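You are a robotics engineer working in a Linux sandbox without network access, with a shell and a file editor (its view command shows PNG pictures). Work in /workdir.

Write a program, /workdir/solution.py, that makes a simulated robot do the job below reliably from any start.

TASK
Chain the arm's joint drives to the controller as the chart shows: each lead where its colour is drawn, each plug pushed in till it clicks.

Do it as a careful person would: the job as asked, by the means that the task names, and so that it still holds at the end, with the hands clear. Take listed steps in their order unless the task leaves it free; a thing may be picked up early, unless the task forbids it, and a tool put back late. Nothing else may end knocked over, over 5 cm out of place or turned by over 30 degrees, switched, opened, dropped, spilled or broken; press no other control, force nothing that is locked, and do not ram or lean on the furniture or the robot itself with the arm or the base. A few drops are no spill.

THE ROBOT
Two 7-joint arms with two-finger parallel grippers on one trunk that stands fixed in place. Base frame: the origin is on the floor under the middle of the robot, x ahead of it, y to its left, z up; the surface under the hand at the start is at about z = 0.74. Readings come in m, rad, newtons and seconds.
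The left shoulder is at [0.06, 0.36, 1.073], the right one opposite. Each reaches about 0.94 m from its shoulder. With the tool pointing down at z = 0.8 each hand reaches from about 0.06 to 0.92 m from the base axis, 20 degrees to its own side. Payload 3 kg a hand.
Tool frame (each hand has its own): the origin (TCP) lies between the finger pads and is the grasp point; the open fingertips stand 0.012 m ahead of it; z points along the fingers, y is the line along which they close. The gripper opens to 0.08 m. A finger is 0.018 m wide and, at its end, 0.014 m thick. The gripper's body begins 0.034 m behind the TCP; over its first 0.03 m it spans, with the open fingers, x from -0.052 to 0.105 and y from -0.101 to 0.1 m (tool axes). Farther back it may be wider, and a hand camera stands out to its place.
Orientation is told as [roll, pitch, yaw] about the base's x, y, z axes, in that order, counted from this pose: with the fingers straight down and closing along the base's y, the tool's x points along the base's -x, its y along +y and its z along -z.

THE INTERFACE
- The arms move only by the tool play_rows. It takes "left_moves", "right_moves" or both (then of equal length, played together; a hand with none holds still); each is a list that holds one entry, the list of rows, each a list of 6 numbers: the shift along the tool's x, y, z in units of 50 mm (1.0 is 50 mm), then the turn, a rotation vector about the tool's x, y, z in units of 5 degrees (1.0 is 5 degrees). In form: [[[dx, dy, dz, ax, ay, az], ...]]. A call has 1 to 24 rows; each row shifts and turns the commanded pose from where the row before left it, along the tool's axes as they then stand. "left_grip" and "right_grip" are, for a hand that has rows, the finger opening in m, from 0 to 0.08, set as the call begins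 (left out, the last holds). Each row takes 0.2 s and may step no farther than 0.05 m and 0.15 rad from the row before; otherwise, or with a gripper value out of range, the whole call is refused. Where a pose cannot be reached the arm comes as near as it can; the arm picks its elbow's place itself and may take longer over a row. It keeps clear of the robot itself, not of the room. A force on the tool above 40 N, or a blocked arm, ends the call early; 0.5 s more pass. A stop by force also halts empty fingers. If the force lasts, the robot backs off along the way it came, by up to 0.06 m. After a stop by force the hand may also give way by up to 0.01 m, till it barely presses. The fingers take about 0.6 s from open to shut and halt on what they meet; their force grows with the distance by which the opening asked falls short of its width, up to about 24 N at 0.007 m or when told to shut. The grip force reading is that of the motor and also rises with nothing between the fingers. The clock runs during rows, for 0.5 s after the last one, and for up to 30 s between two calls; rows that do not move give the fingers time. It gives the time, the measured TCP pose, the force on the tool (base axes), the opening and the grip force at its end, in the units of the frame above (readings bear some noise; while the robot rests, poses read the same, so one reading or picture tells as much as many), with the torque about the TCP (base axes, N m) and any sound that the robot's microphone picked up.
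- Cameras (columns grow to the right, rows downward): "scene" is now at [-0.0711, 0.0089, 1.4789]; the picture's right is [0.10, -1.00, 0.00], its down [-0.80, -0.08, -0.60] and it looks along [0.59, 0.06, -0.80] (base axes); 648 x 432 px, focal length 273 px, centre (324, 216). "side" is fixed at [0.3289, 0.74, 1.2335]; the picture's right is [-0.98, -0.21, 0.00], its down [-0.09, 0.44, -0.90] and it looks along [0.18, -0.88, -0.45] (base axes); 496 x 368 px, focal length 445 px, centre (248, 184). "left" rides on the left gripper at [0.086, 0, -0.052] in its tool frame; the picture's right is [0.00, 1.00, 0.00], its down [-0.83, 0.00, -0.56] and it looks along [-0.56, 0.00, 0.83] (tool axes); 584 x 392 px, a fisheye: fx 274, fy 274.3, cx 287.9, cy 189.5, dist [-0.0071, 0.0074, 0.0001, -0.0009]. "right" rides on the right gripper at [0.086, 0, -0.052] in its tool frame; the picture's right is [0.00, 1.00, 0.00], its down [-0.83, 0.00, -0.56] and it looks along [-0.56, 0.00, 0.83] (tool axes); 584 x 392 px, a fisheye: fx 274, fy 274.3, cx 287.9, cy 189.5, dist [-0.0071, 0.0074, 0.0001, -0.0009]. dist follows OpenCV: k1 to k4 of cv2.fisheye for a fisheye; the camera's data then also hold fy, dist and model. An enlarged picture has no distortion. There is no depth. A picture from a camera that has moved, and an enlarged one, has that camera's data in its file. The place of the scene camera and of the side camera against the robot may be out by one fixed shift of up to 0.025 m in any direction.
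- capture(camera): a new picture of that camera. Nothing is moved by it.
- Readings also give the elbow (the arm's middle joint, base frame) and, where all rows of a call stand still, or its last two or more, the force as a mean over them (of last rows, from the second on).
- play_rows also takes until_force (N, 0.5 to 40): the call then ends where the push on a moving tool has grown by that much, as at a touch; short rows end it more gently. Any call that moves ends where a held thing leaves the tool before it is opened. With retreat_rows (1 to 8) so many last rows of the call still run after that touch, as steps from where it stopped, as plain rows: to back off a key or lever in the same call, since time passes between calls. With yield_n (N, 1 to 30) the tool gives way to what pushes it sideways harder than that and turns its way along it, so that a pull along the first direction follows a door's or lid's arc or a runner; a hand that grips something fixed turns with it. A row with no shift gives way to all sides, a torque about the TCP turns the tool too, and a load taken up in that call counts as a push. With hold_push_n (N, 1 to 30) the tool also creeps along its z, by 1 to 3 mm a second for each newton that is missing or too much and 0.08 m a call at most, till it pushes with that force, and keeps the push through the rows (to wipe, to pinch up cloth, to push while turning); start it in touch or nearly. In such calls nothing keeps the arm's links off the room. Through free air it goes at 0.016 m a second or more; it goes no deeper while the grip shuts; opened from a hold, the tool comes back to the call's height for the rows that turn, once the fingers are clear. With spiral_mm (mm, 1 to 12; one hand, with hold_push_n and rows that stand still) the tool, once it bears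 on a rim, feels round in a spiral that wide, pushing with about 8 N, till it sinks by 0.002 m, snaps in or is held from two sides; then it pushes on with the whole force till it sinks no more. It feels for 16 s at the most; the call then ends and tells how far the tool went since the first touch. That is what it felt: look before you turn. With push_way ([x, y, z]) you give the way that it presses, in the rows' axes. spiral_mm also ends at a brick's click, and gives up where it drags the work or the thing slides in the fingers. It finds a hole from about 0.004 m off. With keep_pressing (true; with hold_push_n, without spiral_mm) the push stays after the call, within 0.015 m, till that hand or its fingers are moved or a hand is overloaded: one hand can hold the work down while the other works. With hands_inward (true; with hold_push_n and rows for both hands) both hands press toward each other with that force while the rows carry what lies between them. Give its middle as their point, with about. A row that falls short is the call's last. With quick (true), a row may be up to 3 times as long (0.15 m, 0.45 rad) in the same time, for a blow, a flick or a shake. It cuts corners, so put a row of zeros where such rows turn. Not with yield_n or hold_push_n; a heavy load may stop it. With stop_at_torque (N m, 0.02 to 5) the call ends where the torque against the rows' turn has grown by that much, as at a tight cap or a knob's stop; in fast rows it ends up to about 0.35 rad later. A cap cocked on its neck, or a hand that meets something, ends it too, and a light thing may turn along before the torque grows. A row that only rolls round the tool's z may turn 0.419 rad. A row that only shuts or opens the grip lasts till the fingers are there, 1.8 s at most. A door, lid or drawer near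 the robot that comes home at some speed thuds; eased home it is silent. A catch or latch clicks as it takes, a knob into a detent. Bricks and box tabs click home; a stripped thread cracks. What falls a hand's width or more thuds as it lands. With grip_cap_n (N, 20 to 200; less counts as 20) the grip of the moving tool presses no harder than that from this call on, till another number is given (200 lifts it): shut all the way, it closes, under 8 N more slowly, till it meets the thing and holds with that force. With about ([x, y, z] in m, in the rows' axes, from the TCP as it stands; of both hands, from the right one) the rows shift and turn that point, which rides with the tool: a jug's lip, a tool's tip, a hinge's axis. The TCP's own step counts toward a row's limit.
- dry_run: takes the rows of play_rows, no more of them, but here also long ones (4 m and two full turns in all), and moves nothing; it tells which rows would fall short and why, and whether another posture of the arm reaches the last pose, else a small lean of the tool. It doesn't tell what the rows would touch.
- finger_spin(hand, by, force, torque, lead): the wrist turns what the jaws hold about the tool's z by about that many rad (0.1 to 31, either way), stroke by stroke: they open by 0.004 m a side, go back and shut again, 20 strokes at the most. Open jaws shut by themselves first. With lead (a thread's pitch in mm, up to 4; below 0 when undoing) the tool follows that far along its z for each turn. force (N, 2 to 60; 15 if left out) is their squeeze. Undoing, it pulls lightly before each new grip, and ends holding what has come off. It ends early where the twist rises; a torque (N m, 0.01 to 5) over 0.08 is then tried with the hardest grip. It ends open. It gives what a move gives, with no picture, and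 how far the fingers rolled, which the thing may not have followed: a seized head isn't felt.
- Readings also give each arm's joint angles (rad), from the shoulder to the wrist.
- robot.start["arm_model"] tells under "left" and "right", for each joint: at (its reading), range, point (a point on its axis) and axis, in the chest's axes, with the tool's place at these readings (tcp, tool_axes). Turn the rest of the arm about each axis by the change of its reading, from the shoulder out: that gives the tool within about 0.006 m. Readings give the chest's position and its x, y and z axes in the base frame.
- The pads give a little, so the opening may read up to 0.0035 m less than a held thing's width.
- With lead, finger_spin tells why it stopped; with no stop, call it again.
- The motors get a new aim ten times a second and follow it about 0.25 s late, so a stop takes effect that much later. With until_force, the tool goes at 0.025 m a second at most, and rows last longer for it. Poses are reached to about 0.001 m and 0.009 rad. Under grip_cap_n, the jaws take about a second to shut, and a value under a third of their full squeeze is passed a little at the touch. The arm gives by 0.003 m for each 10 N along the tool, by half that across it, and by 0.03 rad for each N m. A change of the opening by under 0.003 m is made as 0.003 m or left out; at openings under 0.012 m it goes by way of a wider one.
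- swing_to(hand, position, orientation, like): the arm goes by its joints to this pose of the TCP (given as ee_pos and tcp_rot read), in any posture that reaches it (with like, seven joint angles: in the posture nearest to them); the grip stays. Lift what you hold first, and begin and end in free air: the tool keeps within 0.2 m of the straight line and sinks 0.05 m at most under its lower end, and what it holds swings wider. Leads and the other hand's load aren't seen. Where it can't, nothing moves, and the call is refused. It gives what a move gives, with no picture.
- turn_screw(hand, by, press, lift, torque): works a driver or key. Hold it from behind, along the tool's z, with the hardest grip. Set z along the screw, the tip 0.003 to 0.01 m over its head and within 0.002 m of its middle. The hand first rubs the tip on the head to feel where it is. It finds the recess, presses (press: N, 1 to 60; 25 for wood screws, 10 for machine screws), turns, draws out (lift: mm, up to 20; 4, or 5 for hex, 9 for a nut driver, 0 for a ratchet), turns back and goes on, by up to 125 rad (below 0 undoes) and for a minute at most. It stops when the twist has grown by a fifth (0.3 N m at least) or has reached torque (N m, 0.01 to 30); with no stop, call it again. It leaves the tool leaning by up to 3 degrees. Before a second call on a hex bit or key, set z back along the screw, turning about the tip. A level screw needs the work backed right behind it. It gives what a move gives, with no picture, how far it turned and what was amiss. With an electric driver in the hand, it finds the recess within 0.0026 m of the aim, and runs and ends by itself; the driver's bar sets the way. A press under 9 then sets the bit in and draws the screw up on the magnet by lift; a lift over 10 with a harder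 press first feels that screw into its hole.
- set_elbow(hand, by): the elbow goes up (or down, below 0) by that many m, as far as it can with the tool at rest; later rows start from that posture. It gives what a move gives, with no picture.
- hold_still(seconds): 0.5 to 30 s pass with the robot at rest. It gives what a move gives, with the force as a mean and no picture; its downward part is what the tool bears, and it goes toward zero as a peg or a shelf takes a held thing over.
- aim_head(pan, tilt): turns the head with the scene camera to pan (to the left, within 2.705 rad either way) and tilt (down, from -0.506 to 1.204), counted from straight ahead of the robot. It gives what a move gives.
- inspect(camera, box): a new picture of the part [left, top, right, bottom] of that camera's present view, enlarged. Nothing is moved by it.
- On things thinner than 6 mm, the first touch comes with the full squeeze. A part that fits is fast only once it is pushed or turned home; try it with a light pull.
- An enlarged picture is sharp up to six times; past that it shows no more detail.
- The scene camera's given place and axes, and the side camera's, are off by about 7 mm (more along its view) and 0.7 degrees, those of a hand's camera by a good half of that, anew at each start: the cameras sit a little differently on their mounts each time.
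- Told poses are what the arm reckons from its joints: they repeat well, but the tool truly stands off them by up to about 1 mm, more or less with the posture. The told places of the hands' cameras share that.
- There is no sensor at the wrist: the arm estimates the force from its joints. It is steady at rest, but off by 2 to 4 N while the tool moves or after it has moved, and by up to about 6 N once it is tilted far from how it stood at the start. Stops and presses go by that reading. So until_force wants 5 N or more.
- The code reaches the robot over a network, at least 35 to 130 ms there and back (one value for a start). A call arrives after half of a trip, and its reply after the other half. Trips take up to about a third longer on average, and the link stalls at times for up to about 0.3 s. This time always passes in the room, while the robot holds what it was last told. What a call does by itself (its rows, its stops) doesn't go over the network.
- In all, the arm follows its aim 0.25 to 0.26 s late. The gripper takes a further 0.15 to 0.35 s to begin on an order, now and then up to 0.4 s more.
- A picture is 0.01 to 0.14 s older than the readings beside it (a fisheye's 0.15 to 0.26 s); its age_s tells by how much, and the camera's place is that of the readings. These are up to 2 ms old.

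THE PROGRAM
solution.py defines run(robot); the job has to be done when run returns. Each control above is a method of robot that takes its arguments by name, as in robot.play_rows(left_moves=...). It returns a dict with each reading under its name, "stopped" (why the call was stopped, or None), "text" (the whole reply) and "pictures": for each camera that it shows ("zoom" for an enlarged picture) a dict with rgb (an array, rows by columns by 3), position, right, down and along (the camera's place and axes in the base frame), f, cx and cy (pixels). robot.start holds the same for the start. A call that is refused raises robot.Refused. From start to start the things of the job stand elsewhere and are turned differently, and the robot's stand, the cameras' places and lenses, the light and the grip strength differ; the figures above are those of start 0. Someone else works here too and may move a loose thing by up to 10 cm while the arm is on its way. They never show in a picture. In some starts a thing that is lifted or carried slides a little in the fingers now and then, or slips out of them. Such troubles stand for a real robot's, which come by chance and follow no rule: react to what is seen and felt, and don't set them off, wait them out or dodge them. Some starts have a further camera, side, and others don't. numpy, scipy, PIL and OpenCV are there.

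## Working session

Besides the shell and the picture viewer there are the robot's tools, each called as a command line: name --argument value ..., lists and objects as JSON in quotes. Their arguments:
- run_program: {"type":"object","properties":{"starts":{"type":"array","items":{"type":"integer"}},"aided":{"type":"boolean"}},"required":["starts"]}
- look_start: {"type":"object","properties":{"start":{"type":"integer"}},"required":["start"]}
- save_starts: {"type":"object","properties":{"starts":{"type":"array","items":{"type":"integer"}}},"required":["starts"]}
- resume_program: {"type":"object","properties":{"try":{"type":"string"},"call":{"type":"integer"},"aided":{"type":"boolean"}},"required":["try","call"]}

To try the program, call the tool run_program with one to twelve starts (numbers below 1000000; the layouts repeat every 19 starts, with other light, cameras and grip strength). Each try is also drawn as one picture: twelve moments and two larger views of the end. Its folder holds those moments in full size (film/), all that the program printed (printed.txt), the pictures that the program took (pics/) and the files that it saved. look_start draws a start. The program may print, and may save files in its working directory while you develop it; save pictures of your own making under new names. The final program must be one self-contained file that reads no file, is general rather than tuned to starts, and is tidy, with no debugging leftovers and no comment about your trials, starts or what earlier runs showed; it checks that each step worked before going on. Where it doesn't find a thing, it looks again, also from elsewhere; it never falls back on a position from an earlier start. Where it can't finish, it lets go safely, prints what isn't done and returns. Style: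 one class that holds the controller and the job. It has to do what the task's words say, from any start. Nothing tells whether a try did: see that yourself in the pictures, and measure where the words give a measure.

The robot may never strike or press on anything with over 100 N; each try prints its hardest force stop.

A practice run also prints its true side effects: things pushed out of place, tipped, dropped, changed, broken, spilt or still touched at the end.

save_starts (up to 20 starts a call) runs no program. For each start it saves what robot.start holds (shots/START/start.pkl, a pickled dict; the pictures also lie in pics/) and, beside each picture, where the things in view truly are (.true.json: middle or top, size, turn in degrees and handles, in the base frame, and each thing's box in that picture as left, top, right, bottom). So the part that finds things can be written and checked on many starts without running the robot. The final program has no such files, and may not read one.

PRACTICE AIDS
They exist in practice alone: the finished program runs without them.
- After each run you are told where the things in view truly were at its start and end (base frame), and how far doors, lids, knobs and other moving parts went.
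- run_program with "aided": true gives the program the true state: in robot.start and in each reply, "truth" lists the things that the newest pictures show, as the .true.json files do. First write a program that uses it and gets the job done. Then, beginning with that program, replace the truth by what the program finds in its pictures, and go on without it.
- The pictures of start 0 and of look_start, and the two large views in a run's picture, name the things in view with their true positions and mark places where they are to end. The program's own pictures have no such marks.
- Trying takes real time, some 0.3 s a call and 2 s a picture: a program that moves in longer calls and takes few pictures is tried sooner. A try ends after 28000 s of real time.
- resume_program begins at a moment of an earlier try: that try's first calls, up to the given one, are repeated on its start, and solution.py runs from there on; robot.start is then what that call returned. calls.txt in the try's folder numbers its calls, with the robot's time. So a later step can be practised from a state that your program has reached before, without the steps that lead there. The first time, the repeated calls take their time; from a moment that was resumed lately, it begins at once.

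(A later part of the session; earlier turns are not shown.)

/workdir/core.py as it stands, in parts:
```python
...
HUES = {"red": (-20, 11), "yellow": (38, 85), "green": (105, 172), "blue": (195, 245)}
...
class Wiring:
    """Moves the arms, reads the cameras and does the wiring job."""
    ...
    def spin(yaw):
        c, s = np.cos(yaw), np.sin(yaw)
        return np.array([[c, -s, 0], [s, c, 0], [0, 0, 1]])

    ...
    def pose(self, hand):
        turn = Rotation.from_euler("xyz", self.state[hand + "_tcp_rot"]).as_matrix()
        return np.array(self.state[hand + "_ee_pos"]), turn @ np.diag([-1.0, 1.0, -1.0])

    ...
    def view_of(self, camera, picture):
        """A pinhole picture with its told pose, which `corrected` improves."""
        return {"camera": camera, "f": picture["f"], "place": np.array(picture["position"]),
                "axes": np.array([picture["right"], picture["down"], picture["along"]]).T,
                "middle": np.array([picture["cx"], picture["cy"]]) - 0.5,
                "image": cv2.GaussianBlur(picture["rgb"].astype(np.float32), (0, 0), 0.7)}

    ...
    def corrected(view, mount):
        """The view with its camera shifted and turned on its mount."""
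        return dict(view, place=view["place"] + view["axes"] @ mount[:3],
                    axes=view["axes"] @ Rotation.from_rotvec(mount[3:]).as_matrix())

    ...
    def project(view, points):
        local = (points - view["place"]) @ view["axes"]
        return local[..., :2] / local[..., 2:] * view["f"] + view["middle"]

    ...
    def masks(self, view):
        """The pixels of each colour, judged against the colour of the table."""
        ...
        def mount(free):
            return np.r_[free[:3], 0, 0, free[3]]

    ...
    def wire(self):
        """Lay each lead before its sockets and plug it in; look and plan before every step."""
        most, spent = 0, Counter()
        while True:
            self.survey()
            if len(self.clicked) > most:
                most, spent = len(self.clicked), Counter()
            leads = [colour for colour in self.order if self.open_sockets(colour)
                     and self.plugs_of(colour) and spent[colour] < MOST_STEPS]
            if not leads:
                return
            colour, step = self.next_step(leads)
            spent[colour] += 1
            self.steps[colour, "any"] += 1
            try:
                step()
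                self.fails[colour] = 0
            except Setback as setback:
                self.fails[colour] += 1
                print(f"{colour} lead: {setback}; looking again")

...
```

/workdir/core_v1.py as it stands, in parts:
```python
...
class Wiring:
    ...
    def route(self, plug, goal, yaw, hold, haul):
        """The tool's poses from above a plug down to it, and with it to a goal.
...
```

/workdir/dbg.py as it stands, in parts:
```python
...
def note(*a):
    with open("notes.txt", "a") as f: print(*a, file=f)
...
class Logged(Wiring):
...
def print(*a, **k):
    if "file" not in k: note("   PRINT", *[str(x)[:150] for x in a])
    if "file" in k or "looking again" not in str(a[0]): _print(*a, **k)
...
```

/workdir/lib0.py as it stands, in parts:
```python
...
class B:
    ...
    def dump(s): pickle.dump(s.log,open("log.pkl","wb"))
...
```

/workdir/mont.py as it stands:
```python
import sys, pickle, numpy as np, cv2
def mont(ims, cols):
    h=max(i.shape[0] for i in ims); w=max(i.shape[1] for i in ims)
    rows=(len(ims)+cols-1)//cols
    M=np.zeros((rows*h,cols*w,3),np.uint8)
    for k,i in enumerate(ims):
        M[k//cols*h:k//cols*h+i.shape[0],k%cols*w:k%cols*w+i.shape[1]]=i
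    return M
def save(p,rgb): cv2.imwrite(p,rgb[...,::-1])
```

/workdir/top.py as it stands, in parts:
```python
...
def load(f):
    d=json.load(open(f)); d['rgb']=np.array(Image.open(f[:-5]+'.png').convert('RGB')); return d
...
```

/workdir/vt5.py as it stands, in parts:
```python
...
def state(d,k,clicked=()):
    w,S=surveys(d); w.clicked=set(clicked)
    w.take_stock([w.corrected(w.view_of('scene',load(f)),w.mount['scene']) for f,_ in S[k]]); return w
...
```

run_program --starts '[41005,22,9,5]' --aided true

```text
start 41005: the program ran to its end; ended at 729 s after 432 calls; force stops 0; side effects: none; picture: runs/034_start41005/film.png
truly, at the start (base frame, m): network lead middle [0.287, 0.016, 0.743]; network plug middle [0.387, 0.05, 0.747], turned -95.0 degrees; network plug middle [0.379, -0.034, 0.747], turned -95.0 degrees; network lead middle [0.367, 0.325, 0.743]; network plug middle [0.467, 0.358, 0.747], turned -95.0 degrees; network plug middle [0.46, 0.275, 0.747], turned -95.0 degrees; network lead middle [0.328, -0.162, 0.743]; network plug middle [0.419, -0.109, 0.747], turned -83.0 degrees; network plug middle [0.429, -0.192, 0.747], turned -83.0 degrees; network lead middle [0.367, 0.137, 0.743]; network plug middle [0.462, 0.182, 0.747], turned -88.0 degrees; network plug middle [0.465, 0.098, 0.747], turned -88.0 degrees; wiring chart middle [0.725, 0.089, 0.873], turned -93.0 degrees
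truly, at the end (base frame, m): network lead middle [0.287, 0.016, 0.743]; network plug middle [0.387, 0.05, 0.747], turned -95.0 degrees; network plug middle [0.379, -0.034, 0.747], turned -95.0 degrees; network lead middle [0.348, 0.193, 0.743]; network plug middle [0.447, 0.254, 0.747], turned -78.0 degrees; network plug middle [0.439, 0.14, 0.747], turned -91.0 degrees; network lead middle [0.328, -0.162, 0.743]; network plug middle [0.419, -0.109, 0.747], turned -83.0 degrees; network plug middle [0.429, -0.192, 0.747], turned -83.0 degrees; network lead middle [0.351, 0.501, 0.743]; network plug middle [0.448, 0.543, 0.747], turned -93.0 degrees; network plug middle [0.445, 0.447, 0.747], turned -94.0 degrees
Stopped: practice time cap
Not plugged in: yellow, blue, red, green.

start 22: the program ran to its end; ended at 757 s after 431 calls; force stops 0; side effects: none; picture: runs/034_start22/film.png
truly, at the start (base frame, m): network lead middle [0.287, 0.016, 0.743]; network plug middle [0.387, 0.05, 0.747], turned -95.0 degrees; network plug middle [0.379, -0.034, 0.747], turned -95.0 degrees; network lead middle [0.367, 0.325, 0.743]; network plug middle [0.467, 0.359, 0.747], turned -95.0 degrees; network plug middle [0.46, 0.275, 0.747], turned -95.0 degrees; network lead middle [0.328, -0.162, 0.743]; network plug middle [0.419, -0.108, 0.747], turned -83.0 degrees; network plug middle [0.429, -0.192, 0.747], turned -83.0 degrees; network lead middle [0.367, 0.137, 0.743]; network plug middle [0.462, 0.182, 0.747], turned -88.0 degrees; network plug middle [0.465, 0.098, 0.747], turned -88.0 degrees; wiring chart middle [0.725, 0.089, 0.873], turned -92.0 degrees
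truly, at the end (base frame, m): network lead middle [0.287, 0.016, 0.743]; network plug middle [0.387, 0.05, 0.747], turned -95.0 degrees; network plug middle [0.379, -0.034, 0.747], turned -95.0 degrees; network lead middle [0.349, 0.189, 0.743]; network plug middle [0.448, 0.248, 0.747], turned -78.0 degrees; network plug middle [0.44, 0.138, 0.747], turned -91.0 degrees; network lead middle [0.328, -0.162, 0.743]; network plug middle [0.419, -0.108, 0.747], turned -83.0 degrees; network plug middle [0.429, -0.192, 0.747], turned -83.0 degrees; network lead middle [0.347, 0.497, 0.743]; network plug middle [0.444, 0.54, 0.747], turned -93.0 degrees; network plug middle [0.441, 0.444, 0.747], turned -93.0 degrees
Stopped: practice time cap
Not plugged in: yellow, blue, red, green.

start 9: the program ran to its end; ended at 767 s after 455 calls; force stops 0; side effects: none; picture: runs/034_start9/film.png
truly, at the start (base frame, m): network lead middle [0.459, -0.121, 0.743]; network plug middle [0.557, -0.084, 0.747], turned -92.0 degrees; network plug middle [0.553, -0.168, 0.747], turned -93.0 degrees; network lead middle [0.354, 0.021, 0.743]; network plug middle [0.452, 0.061, 0.748], turned -91.0 degrees; network plug middle [0.45, -0.023, 0.747], turned -91.0 degrees; network lead middle [0.383, -0.176, 0.745]; network plug middle [0.485, -0.151, 0.748], turned -101.0 degrees; network plug middle [0.47, -0.234, 0.747], turned -99.0 degrees; network lead middle [0.463, 0.066, 0.743]; network plug middle [0.552, 0.122, 0.747], turned -81.0 degrees; network plug middle [0.565, 0.039, 0.747], turned -81.0 degrees; wiring chart middle [0.871, -0.056, 0.873], turned -85.0 degrees
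truly, at the end (base frame, m): network lead middle [0.459, -0.121, 0.743]; network plug middle [0.557, -0.084, 0.747], turned -92.0 degrees; network plug middle [0.553, -0.168, 0.747], turned -93.0 degrees; network lead middle [0.455, 0.305, 0.743]; network plug middle [0.55, 0.362, 0.747], turned -87.0 degrees; network plug middle [0.552, 0.247, 0.747], turned -95.0 degrees; network lead middle [0.453, -0.46, 0.743]; network plug middle [0.546, -0.406, 0.747], turned -84.0 degrees; network plug middle [0.55, -0.495, 0.747], turned -82.0 degrees; network lead middle [0.482, -0.321, 0.752]; network plug middle [0.548, -0.24, 0.747], turned -66.0 degrees; network plug middle [0.596, -0.347, 0.774], turned -91.0 degrees
Stopped: practice time cap
Not plugged in: yellow, blue, red, green.

start 5: the program ran to its end; ended at 743 s after 435 calls; force stops 0; side effects: none; picture: runs/034_start5/film.png
truly, at the start (base frame, m): network lead middle [0.5, -0.128, 0.743]; network plug middle [0.573, -0.052, 0.747], turned -67.0 degrees; network plug middle [0.606, -0.129, 0.747], turned -67.0 degrees; network lead middle [0.51, 0.212, 0.743]; network plug middle [0.614, 0.23, 0.747], turned -104.0 degrees; network plug middle [0.594, 0.148, 0.747], turned -104.0 degrees; network lead middle [0.426, -0.302, 0.743]; network plug middle [0.506, -0.234, 0.747], turned -73.0 degrees; network plug middle [0.53, -0.314, 0.747], turned -73.0 degrees; network lead middle [0.497, 0.04, 0.743]; network plug middle [0.592, 0.085, 0.747], turned -88.0 degrees; network plug middle [0.594, 0.001, 0.747], turned -88.0 degrees; wiring chart middle [0.874, -0.022, 0.873], turned -91.0 degrees
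truly, at the end (base frame, m): network lead middle [0.5, -0.128, 0.743]; network plug middle [0.573, -0.052, 0.747], turned -67.0 degrees; network plug middle [0.606, -0.129, 0.747], turned -67.0 degrees; network lead middle [0.51, 0.212, 0.743]; network plug middle [0.614, 0.23, 0.747], turned -104.0 degrees; network plug middle [0.594, 0.148, 0.747], turned -104.0 degrees; network lead middle [0.504, -0.41, 0.743]; network plug middle [0.598, -0.366, 0.747], turned -92.0 degrees; network plug middle [0.602, -0.447, 0.747], turned -85.0 degrees; network lead middle [0.495, -0.245, 0.743]; network plug middle [0.596, -0.191, 0.747], turned -81.0 degrees; network plug middle [0.585, -0.299, 0.747], turned -93.0 degrees
Stopped: practice time cap
Not plugged in: yellow, blue, red, green.
```

```bash
cd /workdir && grep -H "HANGING" runs/034_*/notes.txt; for s in 41005 9; do echo "== $s"; grep -E "FAULT|SPIRAL|ROCK|DOWN" runs/034_start$s/notes.txt | sed -e 's/ w 0\.01/ w/; s/behind/b/; s/side/s/; s/above/a/; s/^ *//; s/ dyaw.*//' | cut -c1-70 | head -24; done; echo; grep -h "ROCK" runs/034_*/notes.txt | grep -o "tilt [0-9]*" | sort | uniq -c | tr '\n' ';'; sed -n '1,12p' <(grep -E "play_rows" runs/028_start41005/calls.txt | sed -n '1,1p'); cat runs/028_start41005/pics/301_zoom.json | head -c 700
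```

```text
== 41005
FAULT y,z [4. 7.]
SPIRAL n111 back 40.0 | b 12.4 s 0.7 a 9.1 tilt 92 h18
ROCK n114 back 39.1 | b 11.5 s 0.8 a 9.4 tilt 90 h16
ROCK n118 back 38.6 | b 11.0 s 0.8 a 9.7 tilt 89 h17
DOWN n122 back 84.9 | b 11.3 s -0.3 a 9.5 tilt 90 h16
FAULT y,z [0.  9.6]
SPIRAL n151 back 43.2 | b 15.6 s -1.0 a 9.0 tilt 89 h15
ROCK n154 back 42.9 | b 15.3 s -1.9 a 10.0 tilt 88 h17
ROCK n158 back 42.4 | b 14.8 s -0.7 a 9.2 tilt 87 h19
DOWN n162 back 87.7 | b 15.1 s -1.0 a 9.3 tilt 87 h18
DOWN n188 back 80.7 | b -0.7 s 0.1 a 9.8 tilt 90 h15
FAULT y,z [5.4 9.3]
SPIRAL n216 back 39.3 | b 11.7 s 0.2 a 9.3 tilt 90 h15
ROCK n219 back 37.9 | b 10.3 s 0.3 a 9.4 tilt 87 h18
ROCK n223 back 36.9 | b 9.3 s 0.0 a 9.7 tilt 87 h17
DOWN n227 back 84.8 | b 9.2 s 0.5 a 8.8 tilt 88 h17
FAULT y,z [4.5 7.7]
SPIRAL n256 back 43.4 | b 15.8 s -1.9 a 9.4 tilt 94 h19
ROCK n259 back 42.7 | b 15.1 s -1.1 a 9.3 tilt 92 h18
ROCK n263 back 42.3 | b 14.7 s -1.0 a 9.2 tilt 92 h18
DOWN n267 back 86.9 | b 15.3 s -1.8 a 10.4 tilt 100 h24
DOWN n292 back 80.6 | b -1.0 s -0.0 a 9.7 tilt 90 h15
FAULT y,z [5.3 9.2]
SPIRAL n320 back 39.1 | b 11.5 s -0.0 a 9.7 tilt 90 h15
== 9
FAULT y,z [-5.2  9.1]
SPIRAL n140 back 40.3 | b 12.8 s 0.4 a 9.6 tilt 90 h16
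ROCK n143 back 40.2 | b 12.7 s 0.3 a 9.8 tilt 89 h16
ROCK n147 back 40.1 | b 12.6 s 0.3 a 9.6 tilt 89 h16
DOWN n151 back 85.9 | b 13.4 s 0.6 a 9.3 tilt 92 h17
FAULT y,z [0.  8.6]
SPIRAL n180 back 39.8 | b 12.3 s 0.5 a 9.2 tilt 89 h15
ROCK n183 back 39.5 | b 12.0 s 0.3 a 9.4 tilt 90 h16
ROCK n187 back 39.4 | b 11.9 s 1.0 a 9.0 tilt 90 h15
DOWN n191 back 86.1 | b 12.6 s 0.1 a 9.1 tilt 91 h16
DOWN n217 back 78.9 | b -1.6 s 0.0 a 10.4 tilt 90 h16
FAULT y,z [-4.  7.]
SPIRAL n245 back 27.5 | b 12.0 s 1.0 a 9.7 tilt 88 h17
FAULT y,z [4.9 8.5]
SPIRAL n274 back 39.6 | b 12.1 s -0.3 a 9.3 tilt 89 h15
ROCK n277 back 39.5 | b 12.0 s 0.3 a 9.4 tilt 89 h16
ROCK n281 back 39.5 | b 12.0 s 0.2 a 9.7 tilt 89 h16
DOWN n285 back 83.7 | b 12.2 s 0.4 a 9.1 tilt 91 h16
FAULT y,z [-5.4  9.4]
SPIRAL n314 back 40.1 | b 12.6 s 0.4 a 9.6 tilt 90 h16
ROCK n317 back 39.2 | b 11.7 s 0.2 a 9.1 tilt 91 h16
ROCK n321 back 38.7 | b 11.2 s 1.0 a 9.1 tilt 91 h16
DOWN n325 back 86.6 | b 12.1 s 1.0 a 9.2 tilt 93 h18
DOWN n352 back 85.7 | b 4.2 s 0.1 a 10.5 tilt 90 h15

      1 tilt 103;      1 tilt 107;      1 tilt 84;      1 tilt 85;      1 tilt 86;      5 tilt 87;      8 tilt 88;     17 tilt 89;     15 tilt 90;      2 tilt 91;      2 tilt 92;1 2.2 s play_rows
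{"position": [0.3132, 0.1012, 0.8556], "right": [-0.0774, 0.997, 0.0019], "down": [0.4971, 0.0369, 0.8669], "along": [0.8642, 0.068, -0.4984], "f": 633.8, "cx": 296.0, "cy": 496.0, "age_s": 0.216}
```

```bash
cd /workdir && python - <<'EOF'
import cv2,numpy as np
from mont import mont
d='runs/028_start41005/pics/'
ims=[]
for n in ('295','301','326','338'):
    im=cv2.imread(d+n+'_zoom.png'); s=min(640/im.shape[1],480/im.shape[0]); im=cv2.resize(im,None,fx=s,fy=s)
    cv2.putText(im,n,(5,25),0,0.8,(0,0,255),2); ims.append(im)
cv2.imwrite('view/f.png',mont(ims,2))
EOF
```

```text
(no output)
```

View /workdir/view/f.png

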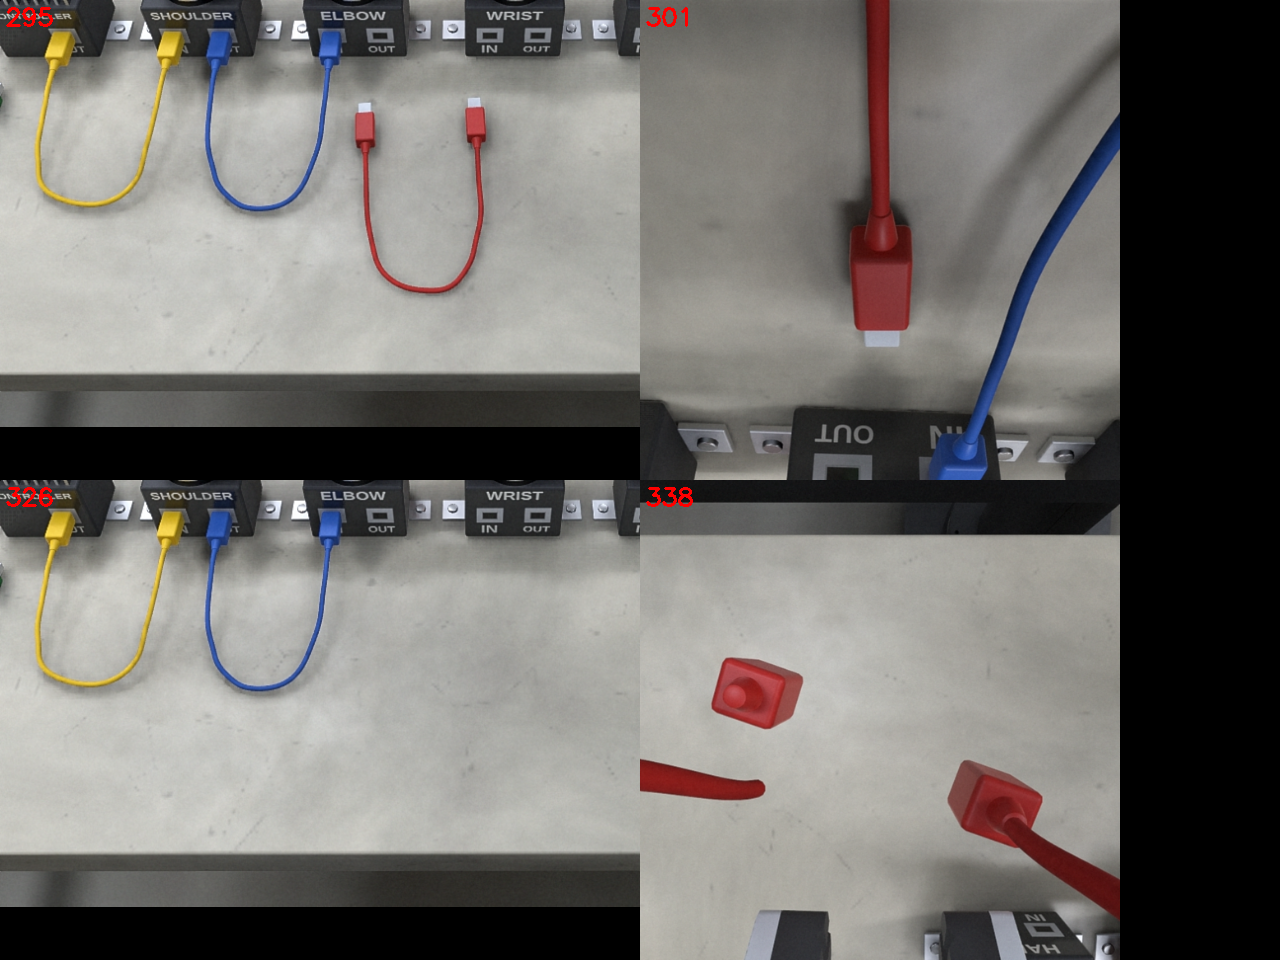

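```bash
cd /workdir && cat > inject4.py <<'EOF'

# ---- practice only: hold the plug badly, unknown to the controller ----
CAP = 700
class Slid(Missing):
    def seat(self, plug, socket):
        self.err = np.array([0, 0, 1e-6]); self.bad = True
        try: return Logged.seat(self, plug, socket)
        finally: self.bad = False
    def take_plug(self, hand, plug, route):
        if not getattr(self, "bad", False): return super().take_plug(hand, plug, route)
        up, aft = self.rng.uniform(0.004, 0.010), self.rng.uniform(-0.004, 0.004)
        note("   FAULT up %.1f aft %.1f" % (up*1e3, aft*1e3))
        h = route["hold"]
        got = super().take_plug(hand, plug, dict(route, hold=dict(h, above=h["above"]+up, behind=h["behind"]+aft)))
        return dict(got, above=got["above"]-up, behind=got["behind"]-aft)
def run(robot):
    try: Slid(robot).run()
    except Exception: note(_tb.format_exc()); raise
EOF
cat core.py dbg.py inject2.py inject4.py > solution.py
```

```text
(no output)
```

run_program --starts '[41005,22,9,5]' --aided true

```text
start 41005: the program ran to its end; ended at 718 s after 422 calls; force stops 3, the hardest at 46 N; side effects: none; picture: runs/035_start41005/film.png
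truly, at the start (base frame, m): network lead middle [0.287, 0.016, 0.743]; network plug middle [0.387, 0.05, 0.747], turned -95.0 degrees; network plug middle [0.379, -0.034, 0.747], turned -95.0 degrees; network lead middle [0.367, 0.325, 0.743]; network plug middle [0.467, 0.358, 0.747], turned -95.0 degrees; network plug middle [0.46, 0.275, 0.747], turned -95.0 degrees; network lead middle [0.328, -0.162, 0.743]; network plug middle [0.419, -0.109, 0.747], turned -83.0 degrees; network plug middle [0.429, -0.192, 0.747], turned -83.0 degrees; network lead middle [0.367, 0.137, 0.743]; network plug middle [0.462, 0.182, 0.747], turned -88.0 degrees; network plug middle [0.465, 0.098, 0.747], turned -88.0 degrees; wiring chart middle [0.725, 0.089, 0.873], turned -93.0 degrees
truly, at the end (base frame, m): network lead middle [0.287, 0.016, 0.743]; network plug middle [0.387, 0.05, 0.747], turned -95.0 degrees; network plug middle [0.379, -0.034, 0.747], turned -95.0 degrees; network lead middle [0.38, 0.171, 0.755]; network plug middle [0.441, 0.254, 0.751], turned -67.0 degrees; network plug middle [0.495, 0.143, 0.774], turned -91.0 degrees; network lead middle [0.328, -0.162, 0.743]; network plug middle [0.419, -0.109, 0.747], turned -83.0 degrees; network plug middle [0.429, -0.192, 0.747], turned -83.0 degrees; network lead middle [0.352, 0.5, 0.743]; network plug middle [0.448, 0.548, 0.747], turned -90.0 degrees; network plug middle [0.448, 0.447, 0.747], turned -92.0 degrees
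Stopped: practice time cap
Not plugged in: yellow, blue, red, green.

start 22: the program ran to its end; ended at 750 s after 420 calls; force stops 2, the hardest at 49 N; side effects: none; picture: runs/035_start22/film.png
truly, at the start (base frame, m): network lead middle [0.287, 0.016, 0.743]; network plug middle [0.387, 0.05, 0.747], turned -95.0 degrees; network plug middle [0.379, -0.034, 0.747], turned -95.0 degrees; network lead middle [0.367, 0.325, 0.743]; network plug middle [0.467, 0.359, 0.747], turned -95.0 degrees; network plug middle [0.46, 0.275, 0.747], turned -95.0 degrees; network lead middle [0.328, -0.162, 0.743]; network plug middle [0.419, -0.108, 0.747], turned -83.0 degrees; network plug middle [0.429, -0.192, 0.747], turned -83.0 degrees; network lead middle [0.367, 0.137, 0.743]; network plug middle [0.462, 0.182, 0.747], turned -88.0 degrees; network plug middle [0.465, 0.098, 0.747], turned -88.0 degrees; wiring chart middle [0.725, 0.089, 0.873], turned -92.0 degrees
truly, at the end (base frame, m): network lead middle [0.33, 0.35, 0.744]; network plug middle [0.427, 0.39, 0.748], turned -92.0 degrees; network plug middle [0.425, 0.296, 0.747], turned -98.0 degrees; network lead middle [0.403, 0.192, 0.757]; network plug middle [0.496, 0.243, 0.775], turned -90.0 degrees; network plug middle [0.496, 0.142, 0.774], turned -90.0 degrees; network lead middle [0.328, -0.162, 0.743]; network plug middle [0.419, -0.108, 0.747], turned -83.0 degrees; network plug middle [0.429, -0.192, 0.747], turned -83.0 degrees; network lead middle [0.346, 0.499, 0.743]; network plug middle [0.44, 0.555, 0.747], turned -86.0 degrees; network plug middle [0.443, 0.448, 0.747], turned -91.0 degrees
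Stopped: practice time cap
Not plugged in: yellow, red, green.

start 9: the program ran to its end; ended at 743 s after 414 calls; force stops 2, the hardest at 50 N; side effects: none; picture: runs/035_start9/film.png
truly, at the start (base frame, m): network lead middle [0.459, -0.121, 0.743]; network plug middle [0.557, -0.084, 0.747], turned -92.0 degrees; network plug middle [0.553, -0.168, 0.747], turned -93.0 degrees; network lead middle [0.354, 0.021, 0.743]; network plug middle [0.452, 0.061, 0.748], turned -91.0 degrees; network plug middle [0.45, -0.023, 0.747], turned -91.0 degrees; network lead middle [0.383, -0.176, 0.745]; network plug middle [0.485, -0.151, 0.748], turned -101.0 degrees; network plug middle [0.47, -0.234, 0.747], turned -99.0 degrees; network lead middle [0.463, 0.066, 0.743]; network plug middle [0.552, 0.122, 0.747], turned -81.0 degrees; network plug middle [0.565, 0.039, 0.747], turned -81.0 degrees; wiring chart middle [0.871, -0.056, 0.873], turned -85.0 degrees
truly, at the end (base frame, m): network lead middle [0.42, 0.108, 0.744]; network plug middle [0.505, 0.176, 0.747], turned -73.0 degrees; network plug middle [0.522, 0.083, 0.749], turned -78.0 degrees; network lead middle [0.476, -0.033, 0.753]; network plug middle [0.527, 0.062, 0.747], turned -58.0 degrees; network plug middle [0.596, -0.058, 0.774], turned -90.0 degrees; network lead middle [0.481, -0.13, 0.754]; network plug middle [0.596, -0.102, 0.774], turned -90.0 degrees; network plug middle [0.542, -0.217, 0.75], turned -116.0 degrees; network lead middle [0.501, -0.297, 0.762]; network plug middle [0.596, -0.247, 0.774], turned -90.0 degrees; network plug middle [0.596, -0.347, 0.774], turned -90.0 degrees
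Stopped: practice time cap
Not plugged in: yellow, blue, red.

start 5: the program ran to its end; ended at 740 s after 403 calls; force stops 1, the hardest at 41 N; side effects: none; picture: runs/035_start5/film.png
truly, at the start (base frame, m): network lead middle [0.5, -0.128, 0.743]; network plug middle [0.573, -0.052, 0.747], turned -67.0 degrees; network plug middle [0.606, -0.129, 0.747], turned -67.0 degrees; network lead middle [0.51, 0.212, 0.743]; network plug middle [0.614, 0.23, 0.747], turned -104.0 degrees; network plug middle [0.594, 0.148, 0.747], turned -104.0 degrees; network lead middle [0.426, -0.302, 0.743]; network plug middle [0.506, -0.234, 0.747], turned -73.0 degrees; network plug middle [0.53, -0.314, 0.747], turned -73.0 degrees; network lead middle [0.497, 0.04, 0.743]; network plug middle [0.592, 0.085, 0.747], turned -88.0 degrees; network plug middle [0.594, 0.001, 0.747], turned -88.0 degrees; wiring chart middle [0.874, -0.022, 0.873], turned -91.0 degrees
truly, at the end (base frame, m): network lead middle [0.472, 0.191, 0.743]; network plug middle [0.568, 0.242, 0.747], turned -86.0 degrees; network plug middle [0.568, 0.149, 0.747], turned -86.0 degrees; network lead middle [0.42, 0.053, 0.744]; network plug middle [0.466, -0.04, 0.747], turned -177.0 degrees; network plug middle [0.395, -0.045, 0.748], turned -170.0 degrees; network lead middle [0.502, -0.41, 0.743]; network plug middle [0.596, -0.358, 0.747], turned -87.0 degrees; network plug middle [0.6, -0.447, 0.747], turned -84.0 degrees; network lead middle [0.552, -0.247, 0.759]; network plug middle [0.646, -0.197, 0.774], turned -90.0 degrees; network plug middle [0.646, -0.298, 0.774], turned -90.0 degrees
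Stopped: practice time cap
Not plugged in: yellow, blue, red.
```

```bash
cd /workdir && grep -H "HANGING" runs/035_*/notes.txt; for s in 41005 5; do echo "== $s"; grep -E "FAULT up|PRE|SPIRAL|ROCK|DOWN|PRINT" runs/035_start$s/notes.txt | sed -e 's/ w 0\.01/ w/; s/behind/b/; s/side/s/; s/above/a/; s/^ *//; s/ dyaw.*//; s/; looking again//' | cut -c1-70 | head -44; done
```

```text
runs/035_start5/notes.txt:   HANGING left 258 [0.196, 0.611, 1.005]
runs/035_start5/notes.txt:   HANGING left 258 [0.241, 0.559, 1.008]
== 41005
FAULT up 4.6 aft -3.8
PRE n108 back 45.1 | b 8.4 s 0.0 a 13.9 tilt 90 h15
SPIRAL n111 back 17.6 | b 0.9 s -0.5 a 10.9 tilt 92 h17
FAULT up 7.3 aft 1.5
PRE n137 back 44.8 | b 13.4 s -0.4 a 16.9 tilt 91 h16
SPIRAL n140 back 39.0 | b 11.6 s -0.5 a 16.9 tilt 88 h17
SPIRAL n143 back 36.8 | b 9.4 s -0.8 a 18.9 tilt 79 h25
ROCK n146 back 18.8 | b -2.6 s -0.2 a 21.5 tilt 36 h51
DOWN n150 back 82.8 | b -1.6 s 0.6 a 19.7 tilt 47 h47
PRINT blue lead: the arm fell short
FAULT up 9.5 aft -1.5
PRE n176 back 44.9 | b 13.5 s -0.2 a 18.6 tilt 90 h16
SPIRAL n179 back 17.5 | b 0.1 s -0.1 a 26.6 tilt 29 h53
ROCK n182 back 17.5 | b 0.1 s -0.1 a 26.6 tilt 29 h53
ROCK n186 back 16.9 | b -0.5 s 0.0 a 26.6 tilt 30 h53
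DOWN n192 back 71.0 | b 1.6 s -0.1 a 25.7 tilt 40 h50
PRINT blue lead: the arm fell short
DOWN n219 back 85.0 | b 3.6 s 0.1 a 10.1 tilt 82 h22
FAULT up 7.2 aft 3.1
PRE n245 back 45.1 | b 14.7 s -0.5 a 16.4 tilt 82 h22
SPIRAL n248 back 16.0 | b 1.6 s 0.2 a 24.2 tilt 21 h55
ROCK n251 back 15.5 | b 1.1 s 0.4 a 24.2 tilt 21 h55
ROCK n255 back 15.4 | b 1.0 s 0.7 a 24.0 tilt 21 h55
DOWN n259 back 94.0 | b 6.6 s -0.5 a 22.8 tilt 44 h48
PRINT blue lead: the plug did not click
FAULT up 6.8 aft -2.4
PRE n285 back 44.2 | b 8.8 s 3.5 a 13.1 tilt 77 h26
SPIRAL n288 back 34.3 | b 6.9 s 3.1 a 13.1 tilt 75 h29
ROCK n291 back 24.0 | b -0.4 s 2.5 a 14.5 tilt 53 h44
ROCK n295 back 16.0 | b -4.4 s 2.5 a 15.2 tilt 35 h52
DOWN n299 back 92.2 | b -4.2 s 3.5 a 15.1 tilt 33 h52
PRINT blue lead: the plug did not click
DOWN n325 back 80.1 | b -2.3 s -0.3 a 7.7 tilt 76 h27
FAULT up 9.5 aft 0.4
PRE n350 back 45.7 | b 11.3 s -0.5 a 16.2 tilt 76 h27
SPIRAL n353 back 15.4 | b 0.0 s -0.4 a 21.0 tilt 24 h54
ROCK n356 back 15.4 | b -1.0 s -0.4 a 20.5 tilt 21 h54
ROCK n360 back 15.2 | b -1.2 s -0.2 a 21.0 tilt 21 h54
DOWN n364 back 83.3 | b -0.1 s -0.7 a 19.9 tilt 27 h53
PRINT blue lead: the arm fell short
FAULT up 9.9 aft 2.1
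PRE n390 back 44.9 | b 13.5 s 3.2 a 15.2 tilt 74 h29
SPIRAL n393 back 36.7 | b 11.3 s 3.1 a 17.6 tilt 62 h39
ROCK n396 back 17.6 | b 1.1 s 3.5 a 18.9 tilt 23 h54
== 5
FAULT up 5.0 aft -1.3
PRE n114 back 45.1 | b 13.5 s -0.2 a 14.2 tilt 90 h15
SPIRAL n117 back 26.2 | b 12.6 s 0.5 a 14.7 tilt 89 h16
FAULT up 4.9 aft 0.6
PRE n142 back 44.2 | b 15.0 s 0.2 a 14.7 tilt 90 h15
SPIRAL n145 back 27.8 | b 14.6 s 0.3 a 14.6 tilt 90 h16
FAULT up 5.4 aft 1.3
PRE n199 back 44.8 | b 16.4 s -0.1 a 14.1 tilt 90 h15
SPIRAL n202 back 38.9 | b 14.5 s 0.1 a 16.9 tilt 83 h22
SPIRAL n205 back 12.7 | b 1.3 s 2.0 a 24.6 tilt 23 h55
ROCK n208 back 12.1 | b -0.3 s 1.9 a 24.5 tilt 22 h55
DOWN n212 back 92.6 | b 6.2 s 0.3 a 23.0 tilt 45 h48
PRINT blue lead: the plug did not click
FAULT up 7.9 aft 3.9
PRE n238 back 44.0 | b 19.6 s 0.4 a 16.5 tilt 88 h17
SPIRAL n241 back 40.0 | b 15.6 s -0.3 a 18.7 tilt 78 h26
SPIRAL n244 back 12.2 | b 0.8 s 2.0 a 24.3 tilt 21 h55
ROCK n247 back 12.4 | b 0.0 s 1.6 a 24.7 tilt 18 h55
DOWN n251 back 88.5 | b 8.1 s 0.2 a 22.1 tilt 48 h46
PRINT blue lead: the arm fell short
PRINT blue lead: the plug is no longer where it was seen
PRINT blue lead: the cord is no longer where it was seen
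PRINT blue lead: the plug is no longer where it was seen
PRINT blue lead: the cord is no longer where it was seen
PRINT Stopped: practice time cap
PRINT Not plugged in: yellow, blue, red.
```

```bash
cd /workdir && cat > vt7.py <<'EOF'
import re,glob,json,cv2,pickle,numpy as np,sys
from core import *
class R: start={"pictures":{}}
def rows_of(w, view, colour, centre, yaw):
    rises, asides = np.mgrid[-0.025:0.025:0.0005, -0.0065:0.007:0.001]
    face = centre + np.dstack([0*rises-0.014, asides, rises]) @ w.spin(yaw).T
    seen = cv2.remap(np.uint8(w.masks(view)[colour]), np.float32(w.project(view, face)), None, cv2.INTER_NEAREST)
    return rises[seen.mean(1) > 0.8, 0]
out=[]
for d in sorted(glob.glob('runs/03[2345]_*')):
    w=Wiring(R); w.__dict__.update(pickle.load(open(d+'/calib.pkl','rb')))
    L={int(l.split()[0]):l for l in open(d+'/calls.log')}
    m=dict(zip([n for n,l in L.items() if l.split()[1]=='inspect'],sorted(glob.glob(d+'/pics/*_zoom.png'))))
    for l in open(d+'/notes.txt'):
        if l.startswith(' SEAT'): colour={c[0].upper():c for c in HUES}[l.split()[1][0]]
        g=re.match(r'\s+(PRE|SPIRAL|ROCK) n(\d+).*behind (\S+) side (\S+) above (\S+) tilt (\d+)',l)
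        if not g: continue
        n=int(g.group(2)); hand=re.search(r"'camera': '(\w+)'",L[n]).group(1)
        for k in ('_ee_pos','_tcp_rot'): w.state[hand+k]=eval(re.search(hand+k+r': (\[.*?\])',L[n-1]).group(1))
        pic=json.load(open(m[n][:-3]+'json')); pic['rgb']=cv2.imread(m[n])[...,::-1]
        view=w.corrected(w.view_of(hand,pic),w.mount[hand])
        place,axes=w.pose(hand); yaw=w.rail[3]
        centre=place-w.spin(yaw)@[-0.013,0,0.0092]
        r=rows_of(w,view,colour,centre,yaw)
        out.append((d[5:],g.group(1),n,colour,float(g.group(3)),float(g.group(5)),int(g.group(6)),*( (r.min()*1e3,r.max()*1e3,len(r)*0.5) if len(r) else (np.nan,np.nan,0))))
pickle.dump(out,open('view/held.pkl','wb'))
good=[o for o in out if o[1]=='PRE' and o[0][:3]!='035']
a=np.array([o[7:] for o in good]); print(len(good),'bottom',np.nanpercentile(a[:,0],[0,2,50,98,100]),'top',np.nanpercentile(a[:,1],[0,2,50,98,100]),'len',np.percentile(a[:,2],[0,2,50,98,100]))
for o in good:
    if not(-9<o[7]<-4.5 and 7<o[8]<12): print(o)
print()
for o in out:
    if o[0][:3]=='035' and o[1]=='PRE': print(o[0][9:],o[2],o[3][0],"b%.0f a%.1f t%d | %.1f %.1f %.1f"%o[4:])
EOF
python vt7.py
```

```text
127 bottom [-9.5  -8.74 -7.5  -6.5  -6.  ] top [ 7.   7.5  9.5 11.  11.5] len [10.  15.  17.5 19.  19.5]
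('032_start41005', 'PRE', 342, 'green', 15.6, 9.3, 90, np.float64(-8.5), np.float64(6.999999999999999), 16.0)
('032_start85014', 'PRE', 370, 'red', 13.0, 9.6, 90, np.float64(-9.000000000000002), np.float64(8.5), 18.0)
('033_start41005', 'PRE', 329, 'yellow', 12.0, 9.8, 90, np.float64(-9.500000000000002), np.float64(8.5), 18.5)
('033_start5', 'PRE', 360, 'yellow', 15.0, 9.5, 90, np.float64(-9.000000000000002), np.float64(9.500000000000002), 19.0)

22 108 b b16 a16.0 t90 | -13.5 4.0 18.0
22 147 b b18 a13.6 t86 | -10.0 5.5 16.0
22 179 b b14 a16.5 t90 | -15.0 3.0 18.5
22 219 b b11 a19.0 t90 | -18.0 1.5 20.0
22 283 b b12 a12.4 t83 | -9.0 5.5 15.0
22 345 y b18 a18.2 t90 | -16.0 2.5 19.0
22 386 y b17 a17.9 t89 | -15.0 2.5 18.0
41005 108 b b8 a13.9 t90 | -13.5 6.0 20.0
41005 137 b b13 a16.9 t91 | -15.0 4.5 20.0
41005 176 b b14 a18.6 t90 | -17.5 0.5 18.5
41005 245 b b15 a16.4 t82 | -12.5 2.5 15.5
41005 285 b b9 a13.1 t77 | -9.5 6.0 16.0
41005 350 b b11 a16.2 t76 | -12.0 4.5 17.0
41005 390 b b14 a15.2 t74 | -10.0 5.5 16.0
5 114 g b14 a14.2 t90 | -12.5 5.5 18.5
5 142 g b15 a14.7 t90 | -12.5 5.0 18.0
5 199 b b16 a14.1 t90 | -12.5 5.5 18.5
5 238 b b20 a16.5 t88 | -13.0 5.0 18.5
9 140 g b15 a13.9 t90 | -10.5 7.0 18.0
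9 168 g b15 a13.4 t90 | -11.0 7.0 18.5
9 225 b b14 a12.9 t90 | -11.0 7.5 19.0
9 282 y b16 a17.6 t90 | -14.5 3.5 18.5
9 351 r b15 a16.0 t90 | -13.5 5.0 19.0
9 382 r b16 a13.4 t90 | -11.5 7.0 19.0
```

```bash
cd /workdir && python - <<'EOF'
import pickle,numpy as np
o=pickle.load(open('view/held.pkl','rb'))
print("pivoted:",[ "t%d:%.0f/%.0f"%(x[6],x[7],x[8]) for x in o if x[1]!='PRE' and abs(x[6]-90)>12])
a=np.array([(x[7]+x[8])/2 for x in o if x[1]!='PRE' and x[0][:3]!='035' and abs(x[6]-90)<=12]); print(len(a),np.nanpercentile(a,[0,2,50,98,100]),np.isnan(a).sum())
g=np.array([((x[7]+x[8])/2,x[5]) for x in o if x[1]=='PRE' and abs(x[6]-90)<=2]); print(np.polyfit(g[:,1]-9.2,g[:,0],1), np.std(g[:,0]+g[:,1]), np.mean(g[:,0]+g[:,1]-9.2))
EOF
grep -n capture runs/035_start5/calls.txt; grep "^25[1-8] " runs/035_start5/calls.log | cut -c1-90; grep -n "clicked" runs/035_start5/notes.txt | sed -n '6,10p' | cut -c1-150
python - <<'EOF'
import cv2,glob
from mont import mont
a=cv2.imread('/workdir/runs/028_start41005/film/09_599s.png'); print(a.shape)
h,w=a.shape[:2]; c=a[int(h*.15):int(h*.65),int(w*.62):]; c=cv2.resize(c,None,fx=2.5,fy=2.5,interpolation=cv2.INTER_CUBIC)
b=cv2.imread('/workdir/runs/028_start41005/pics/000_side.png')
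cv2.imwrite('/workdir/view/f.png',mont([c,b],2))
EOF
```

```text
pivoted: ['t103:-8/13', 't107:-8/14', 't70:-15/1', 't22:-25/1', 't67:-18/0', 't30:-25/-1', 't30:-25/-1', 't30:-25/-1', 't20:-25/-2', 't18:-25/-2', 't15:-25/-2', 't20:-25/-2', 't18:-25/-1', 't15:-25/-2', 't36:-25/4', 't29:-25/-2', 't29:-25/-2', 't30:-25/-1', 't21:-25/1', 't21:-25/1', 't21:-25/1', 't75:-25/6', 't53:-16/24', 't35:-20/11', 't24:-25/5', 't21:-25/5', 't21:-25/5', 't62:-25/5', 't23:-24/6', 't21:-24/7', 't23:-25/-1', 't22:-25/1', 't21:-25/1', 't18:-25/1', 't72:-15/1', 't22:-25/-1', 't20:-25/-1', 't77:-12/2', 't24:-25/24', 't24:-25/24']
184 [-1.    -0.835  1.25   2.75   3.25 ] 0
[-0.86389724  1.14437765] 0.6527311466534634 1.267253521126762
6:6 10.5 s capture
126:126 224.8 s capture
155:155 270.1 s capture
225:225 412.0 s capture
265:265 491.4 s capture
251 inspect {'camera': 'left', 'box': [65, 161, 508, 392]} 0.74 times; it has an f, cx and
252 play_rows {'left_moves': 3, 'until_force': 6} clock: 481.2 | left_ee_pos: [0.5699, -0.
253 play_rows {'left_moves': 1, 'left_grip': 0.025} clock: 482.2 | left_ee_pos: [0.57, -0.
254 play_rows {'left_moves': 2} clock: 483.2 | left_ee_pos: [0.5638, -0.0058, 0.8218] | le
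255 play_rows {'left_moves': 5} clock: 484.9 | left_ee_pos: [0.5384, -0.0051, 0.9797] | le
256 play_rows {'left_moves': 18} clock: 489.4 | left_ee_pos: [0.3306, 0.5806, 1.0791] | le
257 swing_to {'hand': 'left', 'position': [0.33, 0.58, 1.08], 'orientation': [0.0, 0.0, 0.
258 capture {'camera': 'left'} taken
33:[329s real 405s] clicked [6, 7] filled [6, 7] R(65,596 y3 q95 e-1,0,0) R(61,685 y6 q95 e-1,-0,0) Y(87,290 y23 q98 e-2,1,0) Y(55,367 y22 q98 e-2,1,-
49:[412s real 522s] clicked [6, 7] filled [6, 7] R(65,596 y3 q95 e-1,0,0) R(60,685 y6 q95 e-1,0,0) Y(87,290 y23 q99 e-2,1,0) Y(55,367 y23 q98 e-2,1,0)
67:[519s real 684s] clicked [6, 7] filled [7] R(65,594 y3 q99 e-1,2,0) R(61,683 y5 q99 e-1,2,-0) Y(87,290 y23 q99 e-2,1,0) Y(54,366 y22 q99 e-1,2,-0) 
73:[564s real 741s] clicked [6, 7] filled [6, 7] R(65,594 y2 q99 e-1,2,-0) R(60,683 y5 q99 e-0,2,-0) Y(86,289 y23 q99 e-1,2,0) Y(54,366 y23 q99 e-1,2,
77:[608s real 796s] clicked [6, 7] filled [6, 7] R(64,594 y2 q98 e-1,2,-0) R(60,683 y6 q99 e-0,2,0) Y(87,288 y23 q99 e-1,2,0) Y(54,366 y22 q99 e-1,2,-
(400, 640, 3)
```

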